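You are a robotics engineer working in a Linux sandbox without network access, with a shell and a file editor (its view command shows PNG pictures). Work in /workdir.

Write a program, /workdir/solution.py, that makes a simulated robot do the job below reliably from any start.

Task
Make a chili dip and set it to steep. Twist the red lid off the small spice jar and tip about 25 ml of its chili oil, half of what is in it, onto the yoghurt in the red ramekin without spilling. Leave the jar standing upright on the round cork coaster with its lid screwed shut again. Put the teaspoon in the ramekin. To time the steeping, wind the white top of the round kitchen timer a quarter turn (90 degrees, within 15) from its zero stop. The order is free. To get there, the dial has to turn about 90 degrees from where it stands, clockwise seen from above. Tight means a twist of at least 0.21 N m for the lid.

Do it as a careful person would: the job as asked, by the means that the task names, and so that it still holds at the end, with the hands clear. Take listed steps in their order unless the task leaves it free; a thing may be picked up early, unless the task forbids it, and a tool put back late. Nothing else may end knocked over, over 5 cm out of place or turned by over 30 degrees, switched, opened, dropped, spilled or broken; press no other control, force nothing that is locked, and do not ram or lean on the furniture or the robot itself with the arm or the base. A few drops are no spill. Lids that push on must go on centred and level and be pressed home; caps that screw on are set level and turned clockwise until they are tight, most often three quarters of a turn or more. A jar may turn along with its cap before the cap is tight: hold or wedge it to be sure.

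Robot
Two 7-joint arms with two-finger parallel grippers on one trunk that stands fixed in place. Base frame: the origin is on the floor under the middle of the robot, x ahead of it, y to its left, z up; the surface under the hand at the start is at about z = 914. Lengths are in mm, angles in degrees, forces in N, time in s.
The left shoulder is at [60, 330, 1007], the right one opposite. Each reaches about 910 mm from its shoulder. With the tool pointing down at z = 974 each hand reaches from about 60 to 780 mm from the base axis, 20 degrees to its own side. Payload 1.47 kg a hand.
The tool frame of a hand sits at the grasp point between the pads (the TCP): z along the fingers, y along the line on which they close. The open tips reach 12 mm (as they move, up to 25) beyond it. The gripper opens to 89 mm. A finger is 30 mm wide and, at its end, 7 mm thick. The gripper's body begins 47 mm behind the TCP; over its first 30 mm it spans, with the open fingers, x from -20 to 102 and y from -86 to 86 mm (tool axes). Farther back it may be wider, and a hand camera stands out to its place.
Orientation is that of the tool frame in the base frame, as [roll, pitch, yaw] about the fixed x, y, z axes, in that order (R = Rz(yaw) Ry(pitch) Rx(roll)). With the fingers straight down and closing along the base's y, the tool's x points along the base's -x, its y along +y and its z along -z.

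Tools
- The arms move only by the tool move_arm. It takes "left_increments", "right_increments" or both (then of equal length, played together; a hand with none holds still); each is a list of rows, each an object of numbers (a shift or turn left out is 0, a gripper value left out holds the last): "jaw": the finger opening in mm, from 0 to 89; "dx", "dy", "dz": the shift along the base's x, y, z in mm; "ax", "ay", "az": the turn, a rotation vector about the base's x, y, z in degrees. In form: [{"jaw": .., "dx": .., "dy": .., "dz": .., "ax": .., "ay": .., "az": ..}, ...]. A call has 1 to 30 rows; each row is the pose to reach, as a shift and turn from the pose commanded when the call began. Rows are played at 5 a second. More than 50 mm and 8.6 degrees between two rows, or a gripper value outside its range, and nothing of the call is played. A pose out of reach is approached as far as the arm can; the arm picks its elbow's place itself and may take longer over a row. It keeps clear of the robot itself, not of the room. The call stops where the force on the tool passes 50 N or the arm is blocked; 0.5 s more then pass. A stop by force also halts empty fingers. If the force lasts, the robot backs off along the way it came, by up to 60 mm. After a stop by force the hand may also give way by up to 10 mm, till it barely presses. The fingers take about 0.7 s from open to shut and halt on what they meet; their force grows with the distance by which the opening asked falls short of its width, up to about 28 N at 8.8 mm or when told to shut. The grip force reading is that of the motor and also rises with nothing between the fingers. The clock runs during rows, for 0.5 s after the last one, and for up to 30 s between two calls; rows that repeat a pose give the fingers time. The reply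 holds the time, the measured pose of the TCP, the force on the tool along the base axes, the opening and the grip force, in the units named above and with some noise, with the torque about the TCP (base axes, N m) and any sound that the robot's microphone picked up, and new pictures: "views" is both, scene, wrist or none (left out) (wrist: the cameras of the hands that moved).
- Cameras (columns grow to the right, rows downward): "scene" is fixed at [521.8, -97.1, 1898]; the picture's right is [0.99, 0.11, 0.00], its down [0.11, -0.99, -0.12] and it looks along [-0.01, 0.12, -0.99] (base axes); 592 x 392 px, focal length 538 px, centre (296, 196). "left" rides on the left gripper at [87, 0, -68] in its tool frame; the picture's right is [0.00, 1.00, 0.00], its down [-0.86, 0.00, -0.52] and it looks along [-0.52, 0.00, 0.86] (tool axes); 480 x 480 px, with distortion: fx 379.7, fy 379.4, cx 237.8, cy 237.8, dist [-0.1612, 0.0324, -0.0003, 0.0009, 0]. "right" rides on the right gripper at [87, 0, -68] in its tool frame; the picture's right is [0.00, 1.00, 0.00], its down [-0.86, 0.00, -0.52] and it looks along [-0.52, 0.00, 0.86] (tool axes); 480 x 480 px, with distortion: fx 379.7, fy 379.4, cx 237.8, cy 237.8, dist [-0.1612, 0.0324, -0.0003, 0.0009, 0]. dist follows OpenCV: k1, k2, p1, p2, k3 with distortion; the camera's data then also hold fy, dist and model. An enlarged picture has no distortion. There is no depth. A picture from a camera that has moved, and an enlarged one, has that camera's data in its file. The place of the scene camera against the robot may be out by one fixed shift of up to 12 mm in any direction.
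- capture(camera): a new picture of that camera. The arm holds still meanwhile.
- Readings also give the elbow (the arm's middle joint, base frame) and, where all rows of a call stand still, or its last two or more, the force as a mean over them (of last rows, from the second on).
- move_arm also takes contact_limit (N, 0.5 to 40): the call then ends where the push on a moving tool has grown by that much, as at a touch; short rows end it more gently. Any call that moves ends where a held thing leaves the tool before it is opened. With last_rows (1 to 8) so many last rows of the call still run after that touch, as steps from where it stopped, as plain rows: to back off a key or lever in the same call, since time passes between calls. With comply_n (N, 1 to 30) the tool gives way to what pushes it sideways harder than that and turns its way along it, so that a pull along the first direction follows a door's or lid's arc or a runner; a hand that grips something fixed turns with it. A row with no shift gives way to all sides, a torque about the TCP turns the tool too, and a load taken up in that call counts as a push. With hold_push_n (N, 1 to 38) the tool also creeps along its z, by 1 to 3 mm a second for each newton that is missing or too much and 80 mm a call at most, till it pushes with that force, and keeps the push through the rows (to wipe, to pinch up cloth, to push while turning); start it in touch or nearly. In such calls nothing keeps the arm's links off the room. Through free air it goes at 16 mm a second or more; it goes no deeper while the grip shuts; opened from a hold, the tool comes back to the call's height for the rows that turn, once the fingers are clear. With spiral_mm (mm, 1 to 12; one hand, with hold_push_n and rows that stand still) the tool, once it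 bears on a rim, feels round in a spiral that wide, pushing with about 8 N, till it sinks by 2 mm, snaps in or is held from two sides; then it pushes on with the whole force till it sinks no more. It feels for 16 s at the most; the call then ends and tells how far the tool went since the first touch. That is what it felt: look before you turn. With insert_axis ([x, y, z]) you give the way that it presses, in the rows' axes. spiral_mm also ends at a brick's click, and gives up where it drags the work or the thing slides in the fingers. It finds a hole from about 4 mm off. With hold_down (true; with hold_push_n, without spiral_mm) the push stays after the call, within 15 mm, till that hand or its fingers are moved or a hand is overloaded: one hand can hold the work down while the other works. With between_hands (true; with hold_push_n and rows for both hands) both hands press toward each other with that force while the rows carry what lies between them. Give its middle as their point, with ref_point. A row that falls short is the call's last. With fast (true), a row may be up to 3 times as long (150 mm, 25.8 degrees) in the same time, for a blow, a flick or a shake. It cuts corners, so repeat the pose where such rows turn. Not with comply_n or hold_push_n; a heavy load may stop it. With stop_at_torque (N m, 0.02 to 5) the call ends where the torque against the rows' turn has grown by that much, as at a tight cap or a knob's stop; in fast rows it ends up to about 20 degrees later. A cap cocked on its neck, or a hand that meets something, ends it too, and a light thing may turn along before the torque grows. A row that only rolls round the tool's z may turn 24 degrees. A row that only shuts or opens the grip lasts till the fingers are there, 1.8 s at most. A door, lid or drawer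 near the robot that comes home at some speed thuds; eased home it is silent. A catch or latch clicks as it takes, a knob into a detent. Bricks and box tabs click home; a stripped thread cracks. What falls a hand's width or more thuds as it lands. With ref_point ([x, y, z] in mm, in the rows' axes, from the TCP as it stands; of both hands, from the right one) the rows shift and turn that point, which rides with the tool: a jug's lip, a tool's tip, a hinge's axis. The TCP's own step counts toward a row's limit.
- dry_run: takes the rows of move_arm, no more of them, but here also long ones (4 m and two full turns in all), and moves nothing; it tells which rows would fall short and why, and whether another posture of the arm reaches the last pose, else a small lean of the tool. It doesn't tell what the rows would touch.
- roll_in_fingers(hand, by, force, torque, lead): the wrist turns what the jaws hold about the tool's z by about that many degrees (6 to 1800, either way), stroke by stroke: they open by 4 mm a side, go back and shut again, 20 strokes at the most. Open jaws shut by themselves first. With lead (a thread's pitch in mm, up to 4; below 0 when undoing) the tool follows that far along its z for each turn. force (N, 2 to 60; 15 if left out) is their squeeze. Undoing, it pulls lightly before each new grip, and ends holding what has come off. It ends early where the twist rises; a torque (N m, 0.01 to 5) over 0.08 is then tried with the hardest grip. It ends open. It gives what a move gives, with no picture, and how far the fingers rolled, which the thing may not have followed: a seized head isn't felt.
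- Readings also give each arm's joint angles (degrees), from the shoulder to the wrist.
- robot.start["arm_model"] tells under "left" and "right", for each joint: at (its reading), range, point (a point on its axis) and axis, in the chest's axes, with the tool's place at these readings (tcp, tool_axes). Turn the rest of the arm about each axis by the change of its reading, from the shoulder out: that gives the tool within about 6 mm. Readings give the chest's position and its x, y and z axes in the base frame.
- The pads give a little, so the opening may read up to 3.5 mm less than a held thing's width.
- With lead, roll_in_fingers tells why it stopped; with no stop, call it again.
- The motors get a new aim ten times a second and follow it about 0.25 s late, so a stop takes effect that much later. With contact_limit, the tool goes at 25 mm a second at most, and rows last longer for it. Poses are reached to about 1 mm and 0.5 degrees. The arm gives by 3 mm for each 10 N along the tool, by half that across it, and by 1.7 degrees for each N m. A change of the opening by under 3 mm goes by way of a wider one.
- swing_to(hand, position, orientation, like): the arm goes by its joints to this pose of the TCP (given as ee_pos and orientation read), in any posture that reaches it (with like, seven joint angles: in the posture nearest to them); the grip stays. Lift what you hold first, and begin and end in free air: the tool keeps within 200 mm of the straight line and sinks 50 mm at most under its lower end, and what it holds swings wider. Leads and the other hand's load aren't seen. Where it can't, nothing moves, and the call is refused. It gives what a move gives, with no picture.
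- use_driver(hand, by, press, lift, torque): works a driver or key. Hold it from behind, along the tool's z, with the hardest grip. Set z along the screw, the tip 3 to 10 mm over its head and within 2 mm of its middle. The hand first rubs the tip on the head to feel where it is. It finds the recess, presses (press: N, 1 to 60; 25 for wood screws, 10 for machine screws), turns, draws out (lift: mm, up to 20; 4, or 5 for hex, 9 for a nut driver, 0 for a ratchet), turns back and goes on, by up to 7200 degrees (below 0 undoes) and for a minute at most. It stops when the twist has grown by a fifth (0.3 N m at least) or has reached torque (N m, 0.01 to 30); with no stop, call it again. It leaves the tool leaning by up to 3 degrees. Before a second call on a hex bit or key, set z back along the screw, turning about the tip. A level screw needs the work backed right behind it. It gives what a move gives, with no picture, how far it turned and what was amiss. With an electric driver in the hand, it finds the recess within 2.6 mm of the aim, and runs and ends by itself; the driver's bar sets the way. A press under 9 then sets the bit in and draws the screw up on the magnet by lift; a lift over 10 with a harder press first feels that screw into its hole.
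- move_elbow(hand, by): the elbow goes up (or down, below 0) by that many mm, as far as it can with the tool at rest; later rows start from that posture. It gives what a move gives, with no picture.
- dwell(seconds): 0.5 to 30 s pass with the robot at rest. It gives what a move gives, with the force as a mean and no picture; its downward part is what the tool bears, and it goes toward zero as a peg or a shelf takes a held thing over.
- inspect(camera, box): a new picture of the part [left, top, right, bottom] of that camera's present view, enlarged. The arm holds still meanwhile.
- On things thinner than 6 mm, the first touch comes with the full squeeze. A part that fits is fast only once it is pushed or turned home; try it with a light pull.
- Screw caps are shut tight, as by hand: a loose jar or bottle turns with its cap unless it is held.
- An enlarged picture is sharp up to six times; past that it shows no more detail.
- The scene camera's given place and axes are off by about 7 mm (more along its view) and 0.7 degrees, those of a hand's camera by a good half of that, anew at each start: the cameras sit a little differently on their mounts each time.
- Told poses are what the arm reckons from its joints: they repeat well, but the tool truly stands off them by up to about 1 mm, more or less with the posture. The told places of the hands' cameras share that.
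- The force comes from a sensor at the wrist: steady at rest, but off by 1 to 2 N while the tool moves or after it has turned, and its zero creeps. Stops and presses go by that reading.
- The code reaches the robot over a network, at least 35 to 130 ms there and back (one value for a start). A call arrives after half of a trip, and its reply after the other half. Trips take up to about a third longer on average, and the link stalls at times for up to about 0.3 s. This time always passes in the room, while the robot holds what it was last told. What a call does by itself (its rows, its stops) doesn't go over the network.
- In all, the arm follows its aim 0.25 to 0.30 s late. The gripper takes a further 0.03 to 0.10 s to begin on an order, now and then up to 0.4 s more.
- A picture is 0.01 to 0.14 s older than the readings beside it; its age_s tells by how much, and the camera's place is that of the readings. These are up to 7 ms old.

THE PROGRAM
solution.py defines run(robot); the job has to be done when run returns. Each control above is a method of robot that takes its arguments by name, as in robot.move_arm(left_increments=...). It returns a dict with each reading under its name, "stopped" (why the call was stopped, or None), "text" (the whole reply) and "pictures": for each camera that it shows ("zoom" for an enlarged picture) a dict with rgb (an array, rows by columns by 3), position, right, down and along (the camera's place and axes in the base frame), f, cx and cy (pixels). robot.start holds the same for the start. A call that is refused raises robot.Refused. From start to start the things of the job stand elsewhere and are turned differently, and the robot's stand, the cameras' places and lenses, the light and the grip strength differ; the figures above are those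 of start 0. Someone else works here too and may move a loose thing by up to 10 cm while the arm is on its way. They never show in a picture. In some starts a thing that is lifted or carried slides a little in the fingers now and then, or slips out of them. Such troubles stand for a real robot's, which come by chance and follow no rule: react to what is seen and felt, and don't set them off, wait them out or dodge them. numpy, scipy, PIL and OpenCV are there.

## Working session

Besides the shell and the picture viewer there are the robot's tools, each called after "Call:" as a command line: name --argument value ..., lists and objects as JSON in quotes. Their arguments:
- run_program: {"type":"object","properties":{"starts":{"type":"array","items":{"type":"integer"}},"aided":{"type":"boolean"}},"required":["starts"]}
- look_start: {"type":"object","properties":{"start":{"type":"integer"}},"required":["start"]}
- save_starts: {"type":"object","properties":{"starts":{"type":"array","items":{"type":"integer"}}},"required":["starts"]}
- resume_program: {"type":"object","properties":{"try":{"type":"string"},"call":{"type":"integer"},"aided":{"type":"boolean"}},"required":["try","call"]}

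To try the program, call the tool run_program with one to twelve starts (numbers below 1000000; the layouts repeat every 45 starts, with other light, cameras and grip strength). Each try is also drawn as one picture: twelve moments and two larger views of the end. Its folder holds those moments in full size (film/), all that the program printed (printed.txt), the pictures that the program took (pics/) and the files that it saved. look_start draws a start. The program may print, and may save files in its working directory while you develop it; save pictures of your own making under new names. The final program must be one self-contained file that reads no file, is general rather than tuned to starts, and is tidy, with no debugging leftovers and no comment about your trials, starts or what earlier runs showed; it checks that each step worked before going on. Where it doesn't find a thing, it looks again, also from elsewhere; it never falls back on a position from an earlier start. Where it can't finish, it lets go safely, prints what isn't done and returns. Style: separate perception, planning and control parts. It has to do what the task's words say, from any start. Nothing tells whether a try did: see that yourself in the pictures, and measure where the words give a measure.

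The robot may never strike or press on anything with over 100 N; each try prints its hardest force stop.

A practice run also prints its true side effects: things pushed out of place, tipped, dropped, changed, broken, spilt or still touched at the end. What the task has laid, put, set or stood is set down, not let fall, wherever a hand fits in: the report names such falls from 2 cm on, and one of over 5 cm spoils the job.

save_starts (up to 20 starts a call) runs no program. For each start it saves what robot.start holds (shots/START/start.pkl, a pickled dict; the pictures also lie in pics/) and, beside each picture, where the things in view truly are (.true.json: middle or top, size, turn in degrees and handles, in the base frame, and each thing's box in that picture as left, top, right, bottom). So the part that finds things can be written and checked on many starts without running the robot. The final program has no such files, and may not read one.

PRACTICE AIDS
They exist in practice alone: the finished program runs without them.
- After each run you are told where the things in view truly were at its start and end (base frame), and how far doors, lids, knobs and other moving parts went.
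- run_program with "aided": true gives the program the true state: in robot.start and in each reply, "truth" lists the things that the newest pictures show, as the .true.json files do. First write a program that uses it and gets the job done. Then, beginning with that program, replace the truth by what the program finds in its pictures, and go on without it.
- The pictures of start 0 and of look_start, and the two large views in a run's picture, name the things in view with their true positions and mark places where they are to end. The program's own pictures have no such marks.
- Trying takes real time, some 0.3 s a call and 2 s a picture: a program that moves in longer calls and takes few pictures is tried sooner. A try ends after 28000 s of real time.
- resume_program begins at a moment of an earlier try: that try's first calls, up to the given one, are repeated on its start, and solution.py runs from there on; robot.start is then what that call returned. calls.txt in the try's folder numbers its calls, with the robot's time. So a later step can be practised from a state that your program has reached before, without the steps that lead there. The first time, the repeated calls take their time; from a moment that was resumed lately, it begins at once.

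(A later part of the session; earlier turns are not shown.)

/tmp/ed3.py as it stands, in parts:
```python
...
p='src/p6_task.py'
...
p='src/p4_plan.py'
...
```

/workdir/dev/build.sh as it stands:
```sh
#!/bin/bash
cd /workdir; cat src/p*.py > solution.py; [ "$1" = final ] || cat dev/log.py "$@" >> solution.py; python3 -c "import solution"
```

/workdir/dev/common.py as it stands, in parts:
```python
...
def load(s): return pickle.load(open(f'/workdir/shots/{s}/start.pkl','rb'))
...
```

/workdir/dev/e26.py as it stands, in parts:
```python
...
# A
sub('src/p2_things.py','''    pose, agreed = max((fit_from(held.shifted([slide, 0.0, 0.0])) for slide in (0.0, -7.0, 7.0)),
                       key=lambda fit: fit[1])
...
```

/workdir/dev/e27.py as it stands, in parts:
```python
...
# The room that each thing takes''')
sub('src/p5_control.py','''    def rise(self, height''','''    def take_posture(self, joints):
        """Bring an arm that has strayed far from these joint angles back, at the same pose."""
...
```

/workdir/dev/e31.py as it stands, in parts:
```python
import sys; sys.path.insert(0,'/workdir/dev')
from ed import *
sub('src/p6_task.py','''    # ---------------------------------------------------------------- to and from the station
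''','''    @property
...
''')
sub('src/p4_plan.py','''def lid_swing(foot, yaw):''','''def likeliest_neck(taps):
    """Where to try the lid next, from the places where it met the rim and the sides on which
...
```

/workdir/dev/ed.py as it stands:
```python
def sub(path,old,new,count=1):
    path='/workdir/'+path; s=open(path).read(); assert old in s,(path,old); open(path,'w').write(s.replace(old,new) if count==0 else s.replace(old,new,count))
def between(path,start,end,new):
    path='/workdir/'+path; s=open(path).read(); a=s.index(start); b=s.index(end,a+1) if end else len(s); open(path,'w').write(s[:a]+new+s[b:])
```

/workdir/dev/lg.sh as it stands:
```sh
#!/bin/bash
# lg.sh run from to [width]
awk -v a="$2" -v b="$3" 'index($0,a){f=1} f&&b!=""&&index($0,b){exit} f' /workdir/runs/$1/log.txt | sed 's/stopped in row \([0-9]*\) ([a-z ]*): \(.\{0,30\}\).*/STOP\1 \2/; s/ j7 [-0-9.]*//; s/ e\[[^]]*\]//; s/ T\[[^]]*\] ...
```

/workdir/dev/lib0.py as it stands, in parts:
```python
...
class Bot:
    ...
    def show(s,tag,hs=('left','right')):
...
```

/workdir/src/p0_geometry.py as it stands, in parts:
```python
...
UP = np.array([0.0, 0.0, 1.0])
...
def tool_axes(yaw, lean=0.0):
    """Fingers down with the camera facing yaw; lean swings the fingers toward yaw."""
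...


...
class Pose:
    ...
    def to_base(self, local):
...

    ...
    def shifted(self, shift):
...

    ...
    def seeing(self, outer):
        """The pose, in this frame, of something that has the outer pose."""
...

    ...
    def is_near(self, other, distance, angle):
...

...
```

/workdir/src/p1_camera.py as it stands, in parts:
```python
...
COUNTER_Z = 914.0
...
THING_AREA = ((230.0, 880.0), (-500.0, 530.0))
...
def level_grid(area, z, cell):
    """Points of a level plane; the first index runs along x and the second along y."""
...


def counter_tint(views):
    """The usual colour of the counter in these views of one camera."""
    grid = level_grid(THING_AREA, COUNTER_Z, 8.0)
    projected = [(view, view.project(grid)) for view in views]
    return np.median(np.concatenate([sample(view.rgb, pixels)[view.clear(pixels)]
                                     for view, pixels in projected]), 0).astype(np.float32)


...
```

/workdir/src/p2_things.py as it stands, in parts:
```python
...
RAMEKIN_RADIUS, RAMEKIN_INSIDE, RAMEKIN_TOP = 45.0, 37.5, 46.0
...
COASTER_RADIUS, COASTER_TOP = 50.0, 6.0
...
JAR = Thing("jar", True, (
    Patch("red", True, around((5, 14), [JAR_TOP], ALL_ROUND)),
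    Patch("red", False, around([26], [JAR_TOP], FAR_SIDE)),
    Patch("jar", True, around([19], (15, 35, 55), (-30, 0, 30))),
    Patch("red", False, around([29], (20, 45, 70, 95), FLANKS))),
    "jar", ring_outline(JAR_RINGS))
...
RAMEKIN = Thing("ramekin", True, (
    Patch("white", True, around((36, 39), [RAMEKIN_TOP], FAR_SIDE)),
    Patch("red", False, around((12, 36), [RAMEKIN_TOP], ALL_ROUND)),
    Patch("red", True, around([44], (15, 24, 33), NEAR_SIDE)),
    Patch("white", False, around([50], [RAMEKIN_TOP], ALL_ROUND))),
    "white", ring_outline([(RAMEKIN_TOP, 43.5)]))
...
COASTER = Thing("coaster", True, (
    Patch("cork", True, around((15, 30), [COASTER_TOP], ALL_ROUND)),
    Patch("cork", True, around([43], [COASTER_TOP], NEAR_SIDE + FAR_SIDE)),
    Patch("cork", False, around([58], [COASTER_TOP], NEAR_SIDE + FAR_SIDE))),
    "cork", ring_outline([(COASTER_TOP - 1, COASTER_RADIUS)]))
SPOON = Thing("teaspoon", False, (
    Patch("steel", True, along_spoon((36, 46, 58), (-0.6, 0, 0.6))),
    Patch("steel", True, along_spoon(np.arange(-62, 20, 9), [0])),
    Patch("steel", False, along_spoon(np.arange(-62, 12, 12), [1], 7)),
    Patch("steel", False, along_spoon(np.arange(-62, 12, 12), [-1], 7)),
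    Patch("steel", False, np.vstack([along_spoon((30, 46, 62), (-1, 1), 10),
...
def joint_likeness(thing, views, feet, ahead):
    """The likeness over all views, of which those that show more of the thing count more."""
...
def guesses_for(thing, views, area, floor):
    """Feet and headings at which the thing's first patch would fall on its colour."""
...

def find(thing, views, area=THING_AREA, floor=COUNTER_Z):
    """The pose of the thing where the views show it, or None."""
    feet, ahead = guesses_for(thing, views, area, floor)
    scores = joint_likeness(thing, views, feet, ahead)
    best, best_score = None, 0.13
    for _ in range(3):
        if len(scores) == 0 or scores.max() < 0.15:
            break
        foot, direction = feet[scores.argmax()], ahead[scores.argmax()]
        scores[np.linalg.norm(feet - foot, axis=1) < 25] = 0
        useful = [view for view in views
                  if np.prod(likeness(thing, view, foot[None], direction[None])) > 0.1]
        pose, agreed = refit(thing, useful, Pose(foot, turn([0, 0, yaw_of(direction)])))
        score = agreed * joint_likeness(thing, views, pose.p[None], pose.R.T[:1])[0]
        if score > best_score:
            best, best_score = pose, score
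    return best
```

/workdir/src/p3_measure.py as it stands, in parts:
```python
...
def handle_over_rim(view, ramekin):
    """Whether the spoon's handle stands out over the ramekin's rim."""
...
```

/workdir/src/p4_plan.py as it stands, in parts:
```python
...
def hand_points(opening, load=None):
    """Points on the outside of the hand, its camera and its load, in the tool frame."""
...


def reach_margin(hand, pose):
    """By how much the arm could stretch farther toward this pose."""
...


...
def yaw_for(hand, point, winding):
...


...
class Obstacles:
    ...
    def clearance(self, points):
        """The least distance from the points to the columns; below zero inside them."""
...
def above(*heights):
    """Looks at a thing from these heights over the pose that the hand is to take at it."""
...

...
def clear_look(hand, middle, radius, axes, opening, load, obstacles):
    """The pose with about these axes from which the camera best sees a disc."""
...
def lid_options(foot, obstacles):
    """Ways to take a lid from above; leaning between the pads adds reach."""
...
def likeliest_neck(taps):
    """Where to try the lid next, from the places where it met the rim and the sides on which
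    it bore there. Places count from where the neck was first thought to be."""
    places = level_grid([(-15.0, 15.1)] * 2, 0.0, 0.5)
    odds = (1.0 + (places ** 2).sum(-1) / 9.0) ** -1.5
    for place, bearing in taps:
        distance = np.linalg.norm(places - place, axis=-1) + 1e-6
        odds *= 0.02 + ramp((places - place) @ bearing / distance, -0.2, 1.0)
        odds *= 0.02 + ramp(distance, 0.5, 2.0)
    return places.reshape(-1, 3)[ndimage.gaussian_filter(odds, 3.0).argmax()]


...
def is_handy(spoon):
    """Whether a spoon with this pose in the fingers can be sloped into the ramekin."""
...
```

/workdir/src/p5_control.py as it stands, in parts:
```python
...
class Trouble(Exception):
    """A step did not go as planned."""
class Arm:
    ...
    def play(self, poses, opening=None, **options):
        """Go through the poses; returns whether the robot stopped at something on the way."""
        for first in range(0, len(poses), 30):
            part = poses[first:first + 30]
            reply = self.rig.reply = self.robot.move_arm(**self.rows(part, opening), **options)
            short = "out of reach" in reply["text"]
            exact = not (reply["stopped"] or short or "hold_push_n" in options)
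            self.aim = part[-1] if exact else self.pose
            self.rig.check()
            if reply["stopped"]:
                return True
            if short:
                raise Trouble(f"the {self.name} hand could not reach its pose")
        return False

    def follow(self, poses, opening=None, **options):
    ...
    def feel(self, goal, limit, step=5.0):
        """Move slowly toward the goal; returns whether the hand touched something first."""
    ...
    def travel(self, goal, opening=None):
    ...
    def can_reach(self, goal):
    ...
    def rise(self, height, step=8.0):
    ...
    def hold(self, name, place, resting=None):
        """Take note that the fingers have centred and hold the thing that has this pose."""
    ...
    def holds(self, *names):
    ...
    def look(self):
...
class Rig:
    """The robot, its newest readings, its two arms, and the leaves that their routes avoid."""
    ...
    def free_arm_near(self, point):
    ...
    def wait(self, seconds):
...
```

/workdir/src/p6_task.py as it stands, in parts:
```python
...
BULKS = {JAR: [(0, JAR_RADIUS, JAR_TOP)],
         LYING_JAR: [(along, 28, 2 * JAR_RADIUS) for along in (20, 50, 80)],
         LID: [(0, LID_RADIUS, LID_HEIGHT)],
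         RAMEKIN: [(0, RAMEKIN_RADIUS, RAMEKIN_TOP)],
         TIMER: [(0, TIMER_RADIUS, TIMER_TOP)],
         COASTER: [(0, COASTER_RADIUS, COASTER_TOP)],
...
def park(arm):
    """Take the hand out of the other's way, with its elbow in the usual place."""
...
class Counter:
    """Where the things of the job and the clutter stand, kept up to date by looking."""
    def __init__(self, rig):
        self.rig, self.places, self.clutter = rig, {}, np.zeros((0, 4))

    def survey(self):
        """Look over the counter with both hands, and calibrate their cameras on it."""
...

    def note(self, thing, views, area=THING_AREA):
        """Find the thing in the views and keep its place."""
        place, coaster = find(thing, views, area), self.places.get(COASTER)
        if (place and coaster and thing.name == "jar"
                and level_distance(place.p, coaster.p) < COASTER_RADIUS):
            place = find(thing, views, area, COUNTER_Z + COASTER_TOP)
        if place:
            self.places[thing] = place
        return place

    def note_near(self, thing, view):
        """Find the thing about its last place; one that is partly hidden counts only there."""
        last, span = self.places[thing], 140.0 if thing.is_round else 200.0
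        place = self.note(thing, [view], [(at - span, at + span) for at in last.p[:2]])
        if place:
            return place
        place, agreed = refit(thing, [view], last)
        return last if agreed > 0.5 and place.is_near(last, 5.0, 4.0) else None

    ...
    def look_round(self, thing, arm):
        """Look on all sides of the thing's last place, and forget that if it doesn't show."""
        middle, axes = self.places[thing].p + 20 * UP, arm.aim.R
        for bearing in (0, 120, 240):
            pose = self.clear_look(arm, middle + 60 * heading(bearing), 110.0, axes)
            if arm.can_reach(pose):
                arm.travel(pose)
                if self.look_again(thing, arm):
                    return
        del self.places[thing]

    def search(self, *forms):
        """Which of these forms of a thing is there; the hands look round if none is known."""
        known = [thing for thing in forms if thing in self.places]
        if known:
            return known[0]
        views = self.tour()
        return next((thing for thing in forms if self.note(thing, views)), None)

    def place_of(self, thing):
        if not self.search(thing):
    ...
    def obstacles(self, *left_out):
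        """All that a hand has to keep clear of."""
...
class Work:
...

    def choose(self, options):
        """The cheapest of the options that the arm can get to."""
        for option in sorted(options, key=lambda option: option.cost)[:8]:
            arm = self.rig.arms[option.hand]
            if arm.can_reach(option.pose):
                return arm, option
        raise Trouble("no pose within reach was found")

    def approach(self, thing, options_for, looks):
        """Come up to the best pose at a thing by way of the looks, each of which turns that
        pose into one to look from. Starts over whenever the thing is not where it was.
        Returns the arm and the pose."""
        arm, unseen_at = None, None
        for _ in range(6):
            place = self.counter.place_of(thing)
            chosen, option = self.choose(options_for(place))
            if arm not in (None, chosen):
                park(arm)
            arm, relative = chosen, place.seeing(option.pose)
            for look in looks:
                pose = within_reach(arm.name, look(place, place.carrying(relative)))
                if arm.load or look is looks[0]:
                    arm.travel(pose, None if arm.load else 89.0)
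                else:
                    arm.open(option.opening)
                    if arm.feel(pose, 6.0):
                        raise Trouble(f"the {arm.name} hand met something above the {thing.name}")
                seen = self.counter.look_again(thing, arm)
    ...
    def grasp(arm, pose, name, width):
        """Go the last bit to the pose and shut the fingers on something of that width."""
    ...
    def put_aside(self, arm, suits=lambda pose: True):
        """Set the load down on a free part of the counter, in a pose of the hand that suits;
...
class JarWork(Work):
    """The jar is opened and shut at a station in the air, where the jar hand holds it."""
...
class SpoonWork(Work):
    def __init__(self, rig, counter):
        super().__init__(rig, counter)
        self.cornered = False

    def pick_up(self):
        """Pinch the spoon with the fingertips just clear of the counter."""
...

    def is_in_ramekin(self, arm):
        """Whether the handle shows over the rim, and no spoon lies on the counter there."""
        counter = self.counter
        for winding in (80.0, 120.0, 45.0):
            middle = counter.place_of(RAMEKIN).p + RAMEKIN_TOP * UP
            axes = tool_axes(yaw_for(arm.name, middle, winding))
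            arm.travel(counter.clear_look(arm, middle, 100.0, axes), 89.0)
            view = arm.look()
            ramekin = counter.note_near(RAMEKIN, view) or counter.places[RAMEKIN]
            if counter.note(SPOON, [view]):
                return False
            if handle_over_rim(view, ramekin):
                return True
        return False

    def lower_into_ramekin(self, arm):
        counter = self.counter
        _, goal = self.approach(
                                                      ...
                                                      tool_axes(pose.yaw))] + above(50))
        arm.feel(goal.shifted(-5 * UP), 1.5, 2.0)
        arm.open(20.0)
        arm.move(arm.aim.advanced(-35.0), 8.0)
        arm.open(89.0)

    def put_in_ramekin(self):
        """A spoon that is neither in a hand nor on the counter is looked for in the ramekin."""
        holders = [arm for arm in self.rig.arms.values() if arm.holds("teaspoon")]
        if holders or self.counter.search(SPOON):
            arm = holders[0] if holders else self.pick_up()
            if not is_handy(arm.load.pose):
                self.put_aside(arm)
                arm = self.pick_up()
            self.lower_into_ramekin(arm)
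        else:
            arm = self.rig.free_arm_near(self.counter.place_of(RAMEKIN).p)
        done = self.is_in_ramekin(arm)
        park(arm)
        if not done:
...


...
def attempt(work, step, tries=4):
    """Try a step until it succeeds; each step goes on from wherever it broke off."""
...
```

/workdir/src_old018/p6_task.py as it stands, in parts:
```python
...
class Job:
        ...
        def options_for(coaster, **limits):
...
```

View /workdir/view/a.png

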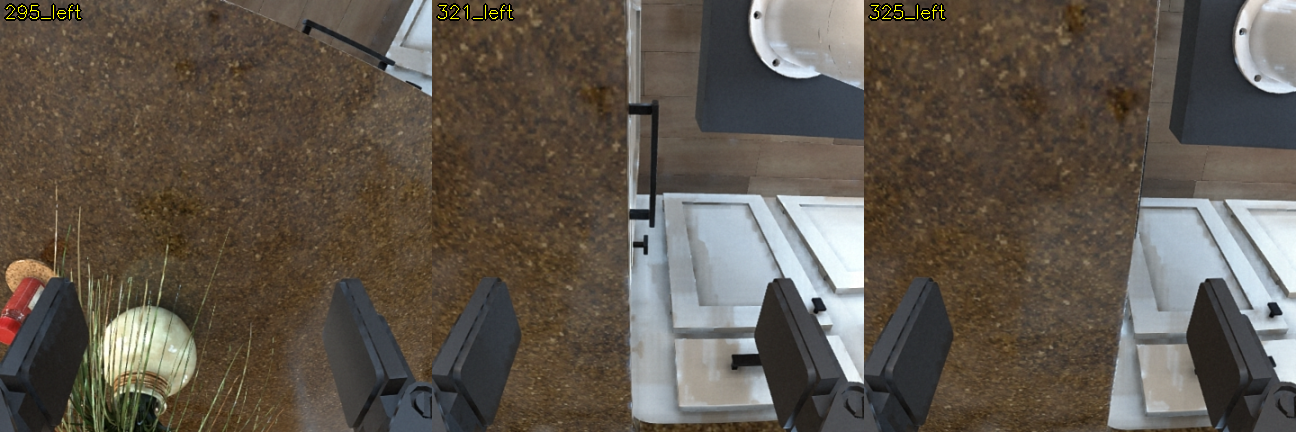

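```bash
cd /workdir && cat > dev/e33.py <<'EOF'
import sys; sys.path.insert(0,'/workdir/dev')
from ed import *
P='src/p6_task.py'
sub('src/p2_things.py','''def find(thing, views, area=THING_AREA, floor=COUNTER_Z):
    """The pose of the thing where the views show it, or None."""
    feet, ahead = guesses_for(thing, views, area, floor)
    scores = joint_likeness(thing, views, feet, ahead)
''','''def find(thing, views, area, floor, ruled_out=()):
    """The pose of the thing where the views show it, away from places ruled out, or None."""
    feet, ahead = guesses_for(thing, views, area, floor)
    scores = joint_likeness(thing, views, feet, ahead)
    for place in ruled_out:
        scores[np.linalg.norm(feet - place.p, axis=1) < 90] = 0
''')
sub(P,'''        self.rig, self.places, self.clutter = rig, {}, np.zeros((0, 4))
''','''        self.rig, self.places, self.clutter = rig, {}, np.zeros((0, 4))
        self.ruled_out = {thing: [] for thing in BULKS}
''')
sub(P,'''    def note(self, thing, views, area=THING_AREA):
        """Find the thing in the views and keep its place."""
        place, coaster = find(thing, views, area), self.places.get(COASTER)
''','''    def note(self, thing, views, area=THING_AREA, ruled_out=()):
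        """Find the thing in the views and keep its place."""
        place, coaster = find(thing, views, area, COUNTER_Z, ruled_out), self.places.get(COASTER)
''')
sub(P,'place = find(thing, views, area, COUNTER_Z + COASTER_TOP)','place = find(thing, views, area, COUNTER_Z + COASTER_TOP, ruled_out)')
sub(P,'''"""Look on all sides of the thing's last place, and forget that if it doesn't show."""''','''"""Look on all sides of the thing's last place, and rule that out if it doesn't show."""''')
sub(P,'''        del self.places[thing]
''','''        self.ruled_out[thing].append(self.places.pop(thing))
''')
sub(P,'''        return next((thing for thing in forms if self.note(thing, views)), None)
''','''        return next((thing for thing in forms
                     if self.note(thing, views, ruled_out=self.ruled_out[thing])), None)
''')
sub(P,'''    def choose(self, options):
        """The cheapest of the options that the arm can get to."""
        for option in sorted(options, key=lambda option: option.cost)[:8]:
            arm = self.rig.arms[option.hand]
''','''    def choose(self, options, busy=None):
        """The cheapest of the options that its arm can get to; a busy arm makes way for it."""
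        for option in sorted(options, key=lambda option: option.cost)[:8]:
            arm = self.rig.arms[option.hand]
            if busy not in (None, arm):
                park(busy)
            busy = busy and arm
''')
sub(P,'''            chosen, option = self.choose(options_for(place))
            if arm not in (None, chosen):
                park(arm)
            arm, relative = chosen, place.seeing(option.pose)
''','''            arm, option = self.choose(options_for(place), arm)
            relative = place.seeing(option.pose)
''')
between(P,'    def is_in_ramekin(self, arm):','    def lower_into_ramekin(self, arm):','''    def shows_in_ramekin(self, arm):
        """Whether the handle shows over the rim, and no spoon lies on the counter there."""
        counter = self.counter
        for winding in (80.0, 120.0, 45.0):
            middle = counter.place_of(RAMEKIN).p + RAMEKIN_TOP * UP
            pose = counter.clear_look(arm, middle, 100.0,
                                      tool_axes(yaw_for(arm.name, middle, winding)))
            if not arm.can_reach(pose):
                continue
            arm.travel(pose, 89.0)
            view = arm.look()
            ramekin = counter.note_near(RAMEKIN, view) or counter.places[RAMEKIN]
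            if counter.note(SPOON, [view], area_round(ramekin.p, 120.0)):
                return False
            if handle_over_rim(view, ramekin):
                return True
        return False

    def is_in_ramekin(self):
        """The hand that is nearest to the ramekin looks, and the other keeps out of its way."""
        arm = self.rig.free_arm_near(self.counter.place_of(RAMEKIN).p)
        for other in self.rig.arms.values():
            if other is not arm:
                park(other)
        shows = self.shows_in_ramekin(arm)
        park(arm)
        return shows

''')
between(P,'    def put_in_ramekin(self):','\n\n# =====','''    def put_in_ramekin(self):
        """A spoon that is in no hand and has no known place is first looked for in the ramekin."""
        holders = [arm for arm in self.rig.arms.values() if arm.holds("teaspoon")]
        if not holders and SPOON not in self.counter.places and self.is_in_ramekin():
            return
        arm = holders[0] if holders else self.pick_up()
        if not is_handy(arm.load.pose):
            self.put_aside(arm)
            arm = self.pick_up()
        self.lower_into_ramekin(arm)
        if not self.is_in_ramekin():
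            raise Trouble("the teaspoon is not in the ramekin")
''')
sub(P,'''        last, span = self.places[thing], 140.0 if thing.is_round else 200.0
        place = self.note(thing, [view], [(at - span, at + span) for at in last.p[:2]])
''','''        last = self.places[thing]
        place = self.note(thing, [view], area_round(last.p, 140.0 if thing.is_round else 200.0))
''')
sub('src/p1_camera.py','''def counter_tint(views):''','''def area_round(point, span):
    return [(at - span, at + span) for at in point[:2]]


def counter_tint(views):''')
sub('src/p4_plan.py','level_grid([(-15.0, 15.1)] * 2, 0.0, 0.5)','level_grid(area_round(np.zeros(3), 15.0), 0.0, 0.5)')
sub('src/p5_control.py','''            short = "out of reach" in reply["text"]
''','''            short = "out of reach" in reply["text"] and not self.pose.is_near(part[-1], 3.0, 2.0)
''')
EOF
python3 dev/e33.py && dev/build.sh && rm -f log.txt; python3 dev/sm.py 033 | grep -v "leaves\|stale" | cut -c1-200 | head -70
```

```text
== 033_start1
   fetch_standi 57 t107 l n19  p[36stopped in row 7 (left hand): the held thing left the tool; the commanded pose is now the measured one
   fetch_standi ! fetch_standing Trouble('the jar slipped out of the left hand')
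   tour MOVED spice jar [ 366. -103.  964.] -> [ 364. -100.  964.] tilt 0
   press_lid < lid_offset = [ 1.1  0.6 10.8]
   press_lid < lid_offset = [-0.7 -0.2 -0.9]
   levels 17.40 81.00 21.60 83.93 22.70 twist 0.32 turned 73.73
   turn_dial 295 dry right hand would fall short: row 18, 19 (row 18: the arm would meet the other arm; short by 15.0 mm and 0.0 degrees; no clear posture reaches 
   read_dial dial read 94.13
== 033_start7
   fetch_standi 57 t104 l n20  p[41stopped in row 8 (left hand): the held thing left the tool; the commanded pose is now the measured one
   fetch_standi ! fetch_standing Trouble('the jar slipped out of the left hand')
   seat_lid 182 t332 l n17  p[4stopped in row 11 (left hand): the held thing left the tool; the commanded pose is now the measured one
   seat_lid ! seat_lid Trouble('the lid slipped out of the left hand')
   present SLID spice jar in right off [ 7.2  0.6 -1.1] tilt 3 expected 0
   press_lid < lid_offset = [ 0.3 -1.1  8.2]
   press_lid < lid_offset = [0.7 0.  8. ]
   press_lid < lid_offset = [-0.4 -1.   6.7]
   press_lid < lid_offset = [ 2.6  0.9 -4.9]
   levels 17.10 81.00 20.50 85.54 22.60 twist 0.34 turned 75.92
   read_dial dial read 91.67
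== 033_start16
   press_lid < lid_offset = [0.2 0.1 0.4]
   levels 17.40 81.00 21.00 85.13 23.40 twist 0.33 turned 73.60
   pick_up 195 dry right hand would fall short: row 13, 14, 15, 16, 17, 18, 19, 20, 21, 22 (row 13: the arm would meet the other arm; short by 38.0 mm and 2.0 de
   pick_up 196 dry right hand would fall short: row 13, 14, 15, 16, 17, 18, 19, 20, 21, 22 (row 13: the arm would meet the other arm; short by 43.0 mm and 3.0 de
   lower_into_r 209 dry left hand would fall short: row 20, 21, 22, 23, 24, 25, 26, 27, 28 (row 20: the arm would meet the other arm; short by 27.0 mm and 12.0 degree
   is_in_rameki ! is_in_ramekin Trouble('the left hand could not reach its pose')
   tour MOVED teaspoon [ 394. -401. 1015.] -> [ 395. -407.  956.] tilt 29
   look_round ! approach Trouble('the teaspoon could not be approached')
   turn_dial 1017 dry left hand would fall short: row 15, 16 (row 15: the arm would meet the other arm; short by 23.0 mm and 0.0 degrees; no clear posture reaches 
   turn_dial 1018 dry left hand would fall short: row 15, 16 (row 15: the arm would meet the other arm; short by 22.0 mm and 0.0 degrees; no clear posture reaches 
   turn_dial 1019 dry left hand would fall short: row 15, 16 (row 15: the arm would meet the other arm; short by 20.0 mm and 0.0 degrees; no clear posture reaches 
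   turn_dial 1020 dry left hand would fall short: row 15, 16 (row 15: the arm would meet the other arm; short by 20.0 mm and 0.0 degrees; no clear posture reaches 
   turn_dial 1021 dry left hand would fall short: row 16, 17 (row 16: the arm would meet the other arm; short by 20.0 mm and 0.0 degrees; no clear posture reaches 
   turn_dial 1022 dry left hand would fall short: row 18, 19 (row 18: the arm would meet the other arm; short by 23.0 mm and 0.0 degrees; no clear posture reaches 
   turn_dial 1023 dry left hand would fall short: row 19, 20, 21 (row 19: the arm would meet the other arm; short by 5.0 mm and 0.0 degrees; no clear posture reach
   turn_dial 1024 dry left hand would fall short: row 21, 22, 23 (row 21: the arm would meet the other arm; short by 10.0 mm and 0.0 degrees; no clear posture reac
   turn_dial ! choose Trouble('no pose within reach was found')
   read_dial dial read 94.10
== 033_start21
   press_lid < lid_offset = [-0.3  0.1 13.4]
   press_lid < lid_offset = [0.4 1.4 1.8]
   levels 17.50 81.00 21.40 84.53 23.20 twist 0.33 turned 73.53
   pick_up 189 dry right hand would fall short: row 16, 17, 18, 19 (row 16: the arm would meet the other arm; short by 22.0 mm and 0.0 degrees; no clear posture 
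   pick_up 190 dry right hand would fall short: row 16, 17, 18, 19 (row 16: the arm would meet the other arm; short by 18.0 mm and 0.0 degrees; no clear posture 
   pick_up 191 dry right hand would fall short: row 25, 26, 27, 28, 29 (row 25: the arm would meet the other arm; short by 4.0 mm and 0.0 degrees; no clear postu
   pick_up 192 dry right hand would fall short: row 26, 27, 28, 29 (row 26: the arm would meet the other arm; short by 9.0 mm and 0.0 degrees; no clear posture r
   set_down 207 t379 l n30  p[5stopped in row 7 (left hand): the held thing left the tool; the commanded pose is now the measured one
   set_down ! set_down Trouble('the teaspoon slipped out of the left hand')
   tour MOVED teaspoon [ 623. -184.  921.] -> [ 620. -186.  921.] tilt 18
   lower_into_r SLID teaspoon in right off [1.  2.4 1.1] tilt 92 expected 0
   lower_into_r SLID teaspoon in right off [1.  2.3 1.3] tilt 98 expected 42
   lower_into_r SLID teaspoon in right off [0.9 2.2 0.7] tilt 92 expected 0
   lower_into_r SLID teaspoon in right off [1.3 2.3 1.4] tilt 98 expected 42
   read_dial dial read 92.10
== 033_start31
   press_lid < lid_offset = [-0.7 -0.9  0.8]
   levels 17.30 81.00 21.30 84.33 23.00 twist 0.32 turned 73.00
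   read_dial dial read 93.58
```

```bash
cd /workdir && cat > dev/e34.py <<'EOF'
import sys; sys.path.insert(0,'/workdir/dev')
from ed import *
P='src/p6_task.py'
sub(P,'''            busy = busy and arm
''','')
sub(P,'''        self.cornered = False

    def pick_up''','''        self.cornered, self.let_go = False, False

    def pick_up''')
sub(P,'''        arm.feel(goal.shifted(-5 * UP), 1.5, 2.0)
''','''        arm.feel(goal.shifted(-5 * UP), 1.5, 2.0)
        self.let_go = True
''')
sub(P,'''        """A spoon that is in no hand and has no known place is first looked for in the ramekin."""
        holders = [arm for arm in self.rig.arms.values() if arm.holds("teaspoon")]
        if not holders and SPOON not in self.counter.places and self.is_in_ramekin():
            return
''','''        """A spoon that was let go over the ramekin, or is nowhere else, is looked for there."""
        holders = [arm for arm in self.rig.arms.values() if arm.holds("teaspoon")]
        if not holders and (self.let_go or not self.counter.search(SPOON)) and self.is_in_ramekin():
            return
        self.let_go = False
''')
EOF
python3 dev/e34.py; cat > dev/topple.py <<'EOF'


def _drop(arm):
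    load, arm.load = arm.load, None
    arm.follow([arm.aim] * 3, 70.0); arm.rise(60.0); arm.rig.wait(3.0)
def _run(robot):
    rig = Rig(robot); counter = Counter(rig); jar = JarWork(rig, counter); arm = jar.lid_arm
    attempt(jar, counter.survey); rng = np.random.default_rng(int(counter.places[JAR].p[:2].sum() * 7))
    def topple():
        _, grip = jar.approach(JAR, lambda j: lid_options(j.p, counter.obstacles(JAR)), above(75, 28))
        jar.grasp(arm, grip, "lid", 39); arm.hold("jar", counter.places.pop(JAR))
        while True:
            spot = np.array([rng.uniform(400, 620), rng.uniform(-250, 200), COUNTER_Z]); yaw = yaw_for('left', spot, rng.uniform(40, 320))
            pose = Pose(spot + 108 * UP, tool_axes(yaw, rng.choice([-38, 38])))
            if counter.obstacles().clearance(spot[None]) > 70 and counter.obstacles().clearance(pose.to_base(hand_points(70, arm.load))) > 15 and reach_margin('left', pose.shifted(70 * UP)) > 20 and arm.can_reach(pose): break
        arm.travel(pose); _drop(arm); park(arm)
    for k in range(3):
        if not attempt(jar, topple, 1): break
        ok = attempt(jar, jar.stand_on_coaster); print('stand', ok)
        if not ok: break
EOF
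dev/build.sh dev/topple.py; rm -f log.txt
```

```text
(no output)
```

Call:
run_program --starts '[0,19,23,38]' --aided true

```text
start 0: the program ran to its end; ended at 683 s after 348 calls; force stops 0; side effects: none; picture: runs/034_start0/film.png
truly, at the start (base frame, mm): spice jar middle [535.0, 111.0, 964.0], turned 9.0 degrees; ramekin middle [426.0, -172.0, 937.0], turned -26.0 degrees; coaster middle [408.0, 33.0, 917.0], turned -40.0 degrees; teaspoon middle [716.0, -131.0, 921.0], turned 71.0 degrees; dial middle [486.0, 193.0, 962.0], turned to 0.0 degrees (shut 0.0, open 355.0); lid middle [535.0, 111.0, 1008.0], turned 9.0 degrees; kitchen timer middle [486.0, 193.0, 931.0], turned -113.0 degrees; grass leaves middle [646.0, 358.0, 1092.0], turned to 1.4 degrees (shut -85.0, open 70.0); grass leaves middle [694.0, 327.0, 1073.0], turned to 0.3 degrees (shut -85.0, open 70.0)
truly, at the end (base frame, mm): spice jar middle [409.0, 34.0, 970.0], turned -101.0 degrees; ramekin middle [426.0, -172.0, 937.0], turned -26.0 degrees; coaster middle [408.0, 33.0, 917.0], turned -40.0 degrees; teaspoon middle [716.0, -131.0, 921.0], turned 71.0 degrees; dial middle [486.0, 193.0, 962.0], turned to 0.0 degrees (shut 0.0, open 355.0); grass leaves middle [646.0, 358.0, 1092.0], turned to 1.4 degrees (shut -85.0, open 70.0); kitchen timer middle [486.0, 193.0, 931.0], turned -113.0 degrees
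truly, parts that move: dial turns from 0 (shut) to 355 (open) degrees: 0 at the start, 0 to 0 on the way, 0 at the end; grass leaves turns from -85 (shut) to 70 (open) degrees: 1.4 at the start, 0 to 1.4 on the way, 1.4 at the end; grass leaves turns from -85 (shut) to 70 (open) degrees: 0.3 at the start, 0 to 0.3 on the way, 0.3 at the end; grass leaves turns from -85 (shut) to 70 (open) degrees: 1.4 at the start, 1.4 to 1.4 on the way, 1.4 at the end; grass leaves turns from -85 (shut) to 70 (open) degrees: 0.2 at the start, 0.1 to 0.2 on the way, 0.2 at the end; grass leaves turns from -85 (shut) to 70 (open) degrees: 0 at the start, 0 to 0 on the way, 0 at the end; grass leaves turns from -85 (shut) to 70 (open) degrees: 0.8 at the start, 0.8 to 0.8 on the way, 0.8 at the end; grass leaves turns from -85 (shut) to 70 (open) degrees: 0.1 at the start, 0.1 to 0.1 on the way, 0.1 at the end
stand True
stand True
stand True
sim time 683.0 calls 348 cpu 17

start 19: the program ran to its end; ended at 765 s after 401 calls; force stops 0; side effects: none; picture: runs/034_start19/film.png
truly, at the start (base frame, mm): spice jar middle [399.0, 112.0, 964.0], turned 82.0 degrees; ramekin middle [430.0, -209.0, 937.0], turned -17.0 degrees; coaster middle [559.0, -6.0, 917.0], turned -162.0 degrees; teaspoon middle [624.0, 118.0, 921.0], turned 170.0 degrees; dial middle [438.0, 238.0, 962.0], turned to 0.0 degrees (shut 0.0, open 355.0); lid middle [399.0, 112.0, 1008.0], turned 82.0 degrees; kitchen timer middle [438.0, 238.0, 931.0], turned 173.0 degrees; grass leaves middle [646.0, 358.0, 1092.0], turned to 1.4 degrees (shut -85.0, open 70.0); grass leaves middle [694.0, 327.0, 1073.0], turned to 0.3 degrees (shut -85.0, open 70.0); grass leaves middle [648.0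, 439.0, 1108.0], turned to 0.8 degrees (shut -85.0, open 70.0); grass leaves middle [725.0, 370.0, 1157.0], turned to 0.0 degrees (shut -85.0, open 70.0)
truly, at the end (base frame, mm): spice jar middle [558.0, -6.0, 970.0], turned 173.0 degrees; ramekin middle [430.0, -209.0, 937.0], turned -17.0 degrees; coaster middle [559.0, -6.0, 917.0], turned -162.0 degrees; teaspoon middle [624.0, 118.0, 921.0], turned 170.0 degrees; dial middle [438.0, 238.0, 962.0], turned to 0.0 degrees (shut 0.0, open 355.0); kitchen timer middle [438.0, 238.0, 931.0], turned 173.0 degrees; grass leaves middle [646.0, 358.0, 1092.0], turned to 1.4 degrees (shut -85.0, open 70.0)
truly, parts that move: dial turns from 0 (shut) to 355 (open) degrees: 0 at the start, 0 to 0 on the way, 0 at the end; grass leaves turns from -85 (shut) to 70 (open) degrees: 1.4 at the start, 0 to 1.4 on the way, 1.4 at the end; grass leaves turns from -85 (shut) to 70 (open) degrees: 0.3 at the start, 0 to 0.3 on the way, 0 at the end; grass leaves turns from -85 (shut) to 70 (open) degrees: 0.8 at the start, 0.8 to 0.8 on the way, 0.8 at the end; grass leaves turns from -85 (shut) to 70 (open) degrees: 0.2 at the start, 0.1 to 0.2 on the way, 0.2 at the end; grass leaves turns from -85 (shut) to 70 (open) degrees: 0 at the start, 0 to 0 on the way, 0 at the end; grass leaves turns from -85 (shut) to 70 (open) degrees: 0.1 at the start, 0.1 to 0.1 on the way, 0.1 at the end; grass leaves turns from -85 (shut) to 70 (open) degrees: 0 at the start, 0 to 0 on the way, 0 at the end
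stand True
Trouble: the jar slipped out of the right hand
stand True
stand True
sim time 765.1 calls 401 cpu 19

start 23: the program ran to its end; ended at 818 s after 447 calls; force stops 0; side effects: none; picture: runs/034_start23/film.png
truly, at the start (base frame, mm): spice jar middle [495.0, -9.0, 964.0], turned 134.0 degrees; ramekin middle [418.0, -209.0, 937.0], turned 84.0 degrees; coaster middle [628.0, 169.0, 917.0], turned 32.0 degrees; teaspoon middle [594.0, -100.0, 921.0], turned 120.0 degrees; dial middle [325.0, 11.0, 962.0], turned to 0.0 degrees (shut 0.0, open 355.0); lid middle [495.0, -9.0, 1008.0], turned 134.0 degrees; kitchen timer middle [325.0, 11.0, 931.0], turned 153.0 degrees; grass leaves middle [596.0, 358.0, 1092.0], turned to 1.4 degrees (shut -85.0, open 70.0); grass leaves middle [644.0, 327.0, 1073.0], turned to 0.3 degrees (shut -85.0, open 70.0); grass leaves middle [675.0, 370.0, 1157.0], turned to 0.0 degrees (shut -85.0, open 70.0); grass leaves middle [655.0, 400.0, 1160.0], turned to 0.0 degrees (shut -85.0, open 70.0); grass leaves middle [621.0, 431.0, 1154.0], turned to 0.8 degrees (shut -85.0, open 70.0); grass leaves middle [598.0, 439.0, 1108.0], turned to 0.8 degrees (shut -85.0, open 70.0); grass leaves middle [717.0, 327.0, 1084.0], turned to 0.1 degrees (shut -85.0, open 70.0); grass leaves middle [730.0, 333.0, 1124.0], turned to 0.2 degrees (shut -85.0, open 70.0); grass leaves middle [734.0, 339.0, 1118.0], turned to 0.0 degrees (shut -85.0, open 70.0)
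truly, at the end (base frame, mm): spice jar middle [629.0, 169.0, 970.0], turned 83.0 degrees; ramekin middle [418.0, -209.0, 937.0], turned 84.0 degrees; coaster middle [628.0, 169.0, 917.0], turned 32.0 degrees; teaspoon middle [594.0, -100.0, 921.0], turned 120.0 degrees; dial middle [325.0, 11.0, 962.0], turned to 0.0 degrees (shut 0.0, open 355.0); grass leaves middle [598.0, 439.0, 1108.0], turned to 0.8 degrees (shut -85.0, open 70.0); grass leaves middle [596.0, 358.0, 1092.0], turned to 1.4 degrees (shut -85.0, open 70.0); grass leaves middle [621.0, 431.0, 1154.0], turned to 0.8 degrees (shut -85.0, open 70.0); grass leaves middle [655.0, 400.0, 1160.0], turned to 0.0 degrees (shut -85.0, open 70.0); grass leaves middle [675.0, 370.0, 1157.0], turned to 0.0 degrees (shut -85.0, open 70.0); grass leaves middle [644.0, 327.0, 1073.0], turned to 0.3 degrees (shut -85.0, open 70.0); grass leaves middle [674.0, 464.0, 1125.0], turned to 0.0 degrees (shut -85.0, open 70.0); grass leaves middle [668.0, 490.0, 1105.0], turned to 0.0 degrees (shut -85.0, open 70.0); measuring jug middle [600.0, -530.0, 986.0], turned 100.0 degrees
truly, parts that move: dial turns from 0 (shut) to 355 (open) degrees: 0 at the start, 0 to 0 on the way, 0 at the end; grass leaves turns from -85 (shut) to 70 (open) degrees: 1.4 at the start, 0 to 1.4 on the way, 0 at the end; grass leaves turns from -85 (shut) to 70 (open) degrees: 0.3 at the start, 0 to 0.3 on the way, 0.3 at the end; grass leaves turns from -85 (shut) to 70 (open) degrees: 0.8 at the start, 0.8 to 0.8 on the way, 0.8 at the end; grass leaves turns from -85 (shut) to 70 (open) degrees: 0.1 at the start, 0.1 to 0.2 on the way, 0.2 at the end; grass leaves turns from -85 (shut) to 70 (open) degrees: 0 at the start, 0 to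 0.1 on the way, 0.1 at the end; grass leaves turns from -85 (shut) to 70 (open) degrees: 0 at the start, 0 to 0 on the way, 0 at the end; grass leaves turns from -85 (shut) to 70 (open) degrees: 0.1 at the start, 0.1 to 0.1 on the way, 0.1 at the end
stand True
stand True
Trouble: the jar was not found
stand True
sim time 817.7 calls 447 cpu 20

start 38: the program ran to its end; ended at 559 s after 316 calls; force stops 0; side effects: spice jar tipped; picture: runs/034_start38/film.png
truly, at the start (base frame, mm): spice jar middle [352.0, -53.0, 964.0], turned -85.0 degrees; ramekin middle [401.0, -218.0, 937.0], turned -177.0 degrees; coaster middle [732.0, 156.0, 917.0], turned 161.0 degrees; teaspoon middle [457.0, 12.0, 921.0], turned -123.0 degrees; dial middle [289.0, 57.0, 962.0], turned to 0.0 degrees (shut 0.0, open 355.0); lid middle [352.0, -53.0, 1008.0], turned -85.0 degrees; kitchen timer middle [289.0, 57.0, 931.0], turned -58.0 degrees; grass leaves middle [596.0, 308.0, 1092.0], turned to 1.4 degrees (shut -85.0, open 70.0); succulent middle [600.0, -370.0, 966.0], turned 20.0 degrees; grass leaves middle [621.0, 381.0, 1154.0], turned to 0.8 degrees (shut -85.0, open 70.0); grass leaves middle [644.0, 277.0, 1073.0], turned to 0.3 degrees (shut -85.0, open 70.0); grass leaves middle [598.0, 389.0, 1108.0], turned to 0.8 degrees (shut -85.0, open 70.0); grass leaves middle [655.0, 350.0, 1160.0], turned to 0.0 degrees (shut -85.0, open 70.0); grass leaves middle [675.0, 320.0, 1157.0], turned to 0.0 degrees (shut -85.0, open 70.0)
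truly, at the end (base frame, mm): spice jar middle [689.0, 82.0, 938.0], turned -47.0 degrees; ramekin middle [401.0, -218.0, 937.0], turned -177.0 degrees; coaster middle [732.0, 158.0, 917.0], turned 161.0 degrees; teaspoon middle [457.0, 12.0, 921.0], turned -123.0 degrees; dial middle [289.0, 57.0, 962.0], turned to 0.0 degrees (shut 0.0, open 355.0); grass leaves middle [600.0, 416.0, 1106.0], turned to 1.5 degrees (shut -85.0, open 70.0); grass leaves middle [588.0, 335.0, 1091.0], turned to 2.1 degrees (shut -85.0, open 70.0); grass leaves middle [621.0, 405.0, 1153.0], turned to 1.7 degrees (shut -85.0, open 70.0); grass leaves middle [652.0, 369.0, 1160.0], turned to 0.5 degrees (shut -85.0, open 70.0); grass leaves middle [632.0, 298.0, 1072.0], turned to 1.2 degrees (shut -85.0, open 70.0); grass leaves middle [679.0, 431.0, 1124.0], turned to 0.5 degrees (shut -85.0, open 70.0); grass leaves middle [677.0, 457.0, 1104.0], turned to 0.5 degrees (shut -85.0, open 70.0); succulent middle [600.0, -370.0, 966.0], turned 20.0 degrees
truly, parts that move: dial turns from 0 (shut) to 355 (open) degrees: 0 at the start, 0 to 0 on the way, 0 at the end; grass leaves turns from -85 (shut) to 70 (open) degrees: 1.4 at the start, 0 to 1.4 on the way, 0 at the end; grass leaves turns from -85 (shut) to 70 (open) degrees: 0.8 at the start, 0.8 to 0.8 on the way, 0.8 at the end; grass leaves turns from -85 (shut) to 70 (open) degrees: 0.3 at the start, 0 to 0.3 on the way, 0.3 at the end; grass leaves turns from -85 (shut) to 70 (open) degrees: 0 at the start, 0 to 0 on the way, 0 at the end; grass leaves turns from -85 (shut) to 70 (open) degrees: 0.1 at the start, 0.1 to 0.2 on the way, 0.2 at the end; grass leaves turns from -85 (shut) to 70 (open) degrees: 0 at the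 start, 0 to 0.1 on the way, 0 at the end; grass leaves turns from -85 (shut) to 70 (open) degrees: 0 at the start, 0 to 0.1 on the way, 0 at the end
Trouble: the jar slipped out of the right hand
Trouble: the jar found nothing level to stand on
stand True
Trouble: the jar slipped out of the left hand
sim time 559.1 calls 316 cpu 15
```

```bash
cd /workdir; grep -c "> lay_handily" runs/034_*/log.txt; python3 dev/sm.py 034 | grep -v "leaves" | cut -c1-170 | head -60; echo; grep -n "note(jar)\|> tour\|^! " runs/034_start23/log.txt | tail -22 | cut -c1-110; echo; dev/lg.sh 034_start38 "> hand_back" "" 190 | grep -B28 -A22 "nothing level" | sed 's/ j\[[^]]*\]//' | head -60
```

```text
runs/034_start0/log.txt:0
runs/034_start19/log.txt:0
runs/034_start23/log.txt:0
runs/034_start38/log.txt:1
== 034_start0
   tour MOVED spice jar [535. 111. 964.] -> [601.  18. 936.] tilt 90
   tour MOVED spice jar [407.  33. 970.] -> [ 602. -122.  936.] tilt 90
   set_down MOVED spice jar [565.  42. 975.] -> [572.  88. 936.] tilt 90
== 034_start19
   tour MOVED spice jar [399. 112. 964.] -> [459.  77. 936.] tilt 90
   lift_lying SLID spice jar in right off [ 6.  -0.3  0.7] tilt 0 expected 0
   tour MOVED spice jar [559.  -6. 970.] -> [405. 148. 936.] tilt 90
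   lift_lying 211 t399 r n30  p[4stopped in row 9 (right hand): the held thing left the tool; the commanded pose is now the measured one
   lift_lying ! present Trouble('the jar slipped out of the right hand')
   tour MOVED spice jar [405. 148. 936.] -> [406. 151. 936.] tilt 90
   lift_lying SLID spice jar in right off [ 4.5  0.3 -1.9] tilt 2 expected 0
   tour MOVED spice jar [562.  -6. 970.] -> [450.  47. 936.] tilt 90
== 034_start23
   tour MOVED spice jar [495.  -9. 964.] -> [439.  -8. 936.] tilt 90
   tour MOVED spice jar [628. 170. 970.] -> [503.  68. 936.] tilt 90
   tour MOVED spice jar [628. 169. 970.] -> [473. 108. 936.] tilt 90
   tour ! approach Trouble('the jar was not found')
== 034_start38
   tour MOVED spice jar [396. 152. 976.] -> [425. 189. 936.] tilt 90
   tour MOVED spice jar [424. 190. 935.] -> [ 559. -118.  936.] tilt 90
   tour 177 t339 r n30  p[5stopped in row 11 (right hand): the held thing left the tool; the commanded pose is now the measured one
   tour ! present Trouble('the jar slipped out of the right hand')
   tour MOVED spice jar [ 559. -118.  936.] -> [ 534. -135.  936.] tilt 90
   lift_lying SLID spice jar in right off [ 6.2 -0.8 -0.5] tilt 0 expected 0
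   set_down MOVED round vase [718. 360. 989.] -> [718. 368. 989.] tilt 0
   set_down ! set_down Trouble('the jar found nothing level to stand on')
   set_down MOVED round vase [718. 368. 989.] -> [717. 372. 991.] tilt 3
   set_down VASE tilt 3
   set_down VASE tilt 3
   set_down VASE tilt 4
   set_down MOVED round vase [717. 373. 991.] -> [717. 369. 989.] tilt 1
   set_down VASE tilt 1
   set_down 310 t549 l n30  p[7stopped in row 10 (left hand): the held thing left the tool; the commanded pose is now the measured one
   set_down SLID spice jar in left off [-65.3  87.2 130.9] tilt 95 expected 5

235:< note(jar) = None
236:< note(jar) = P[520.4 114.1 914. ]y-111z[ 0.   0.  57.3]
247:< note(jar) = P[520.8 111.9 914. ]y-111z[ 0.   0.  57.3]
256:< note(jar) = None
306:< note(jar) = P[626.8 169.7 920. ]y0z[ 0.   0.  57.3]
315:< note(jar) = P[626.8 169.7 920. ]y0z[ 0.   0.  57.3]
322:< note(jar) = P[626.8 169.7 920. ]y0z[ 0.   0.  57.3]
339:> tour()
373:< note(jar) = P[474.7 108.9 914. ]y0z[ 0.   0.  57.3]
381:< note(jar) = None
389:< note(jar) = None
396:< note(jar) = None
405:< note(jar) = None
407:> tour()
439:< note(jar) = None
440:! approach Trouble('the jar was not found')
447:> tour()
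479:< note(jar) = None
480:< note(jar) = P[509.  141.4 914. ]y-137z[ 0.   0.  57.3]
491:< note(jar) = P[510.3 140.5 914. ]y-138z[ 0.   0.  57.3]
500:< note(jar) = None
552:< note(jar) = P[628.1 170.1 920. ]y0z[ 0.   0.  57.3]

 in leaves 32
 SLID spice jar in left off [-1.1 0.5 2.6] tilt 0 expected 0
 leaves 16.4
 leaves 0.3
 257 t490 l n1 p[727.5, 156.9, 1053.9] o[-179.7, -15.9, -23.1] F[0.8, -3.6, 0.2] w38.7
 in leaves 33
 SLID spice jar in left off [-1.1 0.7 2.3] tilt 0 expected 0
 leaves 16.3
 leaves 0.3
 260 capture left t491
 SLID spice jar in left off [-1. 0.8 2.3] tilt 0 expected 0
 leaves 16.3
 leaves 0.3
< note(coaster) = P[731.3 155.6 914. ]
< note_near(coaster) = P[731.3 155.6 914. ]
< approach = (left,P[ 727.2 157.3 1028.4]y157s[-0. 16.])
> set_down(left, P[ 727.2 157.3 1028.4]y157s[-0. 16.])
 261 t492 l n1 p[727.6, 157.1, 1053.9] o[-179.7, -15.9, -23.1] F[1.2, -3.6, 0.4] w38.7
 in leaves 33
 SLID spice jar in left off [-1.1 0.9 2.3] tilt 0 expected 0
 leaves 16.3
 leaves 0.4
 263 t494 l n25 {'contact_limit': 3.0} p[728.1, 158.4, 1047.1] o[179.8, -16.0, -22.9] F[0.1, 0.2, -0.3] w38.7 STOP7 the force on the tool changed 
 in leaves 37
 SLID spice jar in left off [-0.7 0.5 2.6] tilt 0 expected 0
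 leaves 16.1
 leaves 0.5
 MOVED round vase [718. 360. 989.] -> [718. 368. 989.] tilt 0
! set_down Trouble('the jar found nothing level to stand on')
> withdraw()
 265 t495 r n1 p[270.1, -399.8, 1249.7] o[-179.9, -0.1, 110.2] F[0.3, 0.4, -0.1] w88.9
> stand_on_coaster()
> approach(coaster, (.,.))
< choose = (left,opt(44 P[ 727.2 157.3 1028.4]y157s[-0. 16.] w172 m39))
< clear_look(left, [731.3 155.6 914. ], 60.00, [[ 0.9 -0.4 0.3] [-0.4 -0.9 -0.1] [ 0.3 -0. -1. ]]) = P[ 636.4 98.1 1144.7]y157s[-0. 16.]
 267 t500 l n15 p[636.3, 98.5, 1147.1] o[179.7, -16.1, -22.8] F[-0.2, 0.0, -0.3] w38.7
 269 t502 l n1 p[636.2, 98.1, 1145.0] o[-179.8, -16.1, -23.4] F[-0.3, 0.2, -0.4] w38.7
 271 capture left t503
 SLID spice jar in left off [-1.2 0.7 2.9] tilt 0 expected 0
< note(timer) = None
< note_near(timer) = None
< note(coaster) = P[731.9 155.7 914. ]
< note_near(coaster) = P[731.9 155.7 914. ]
 272 t507 l n14 p[727.3, 157.3, 1053.8] o[-179.8, -16.0, -23.2] F[0.0, 0.0, 0.1] w38.7
 in leaves 34
 SLID spice jar in left off [-1.1 0.9 3.2] tilt 0 expected 0
 275 capture left t508
 held spice jar in left off [-0.8 0.9 2.1] tilt 0 expected 0
< note(coaster) = P[731.2 155.7 914. ]
< note_near(coaster) = P[731.2 155.7 914. ]
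< approach = (left,P[ 727.1 157.4 1028.4]y157s[-0. 16.])
```

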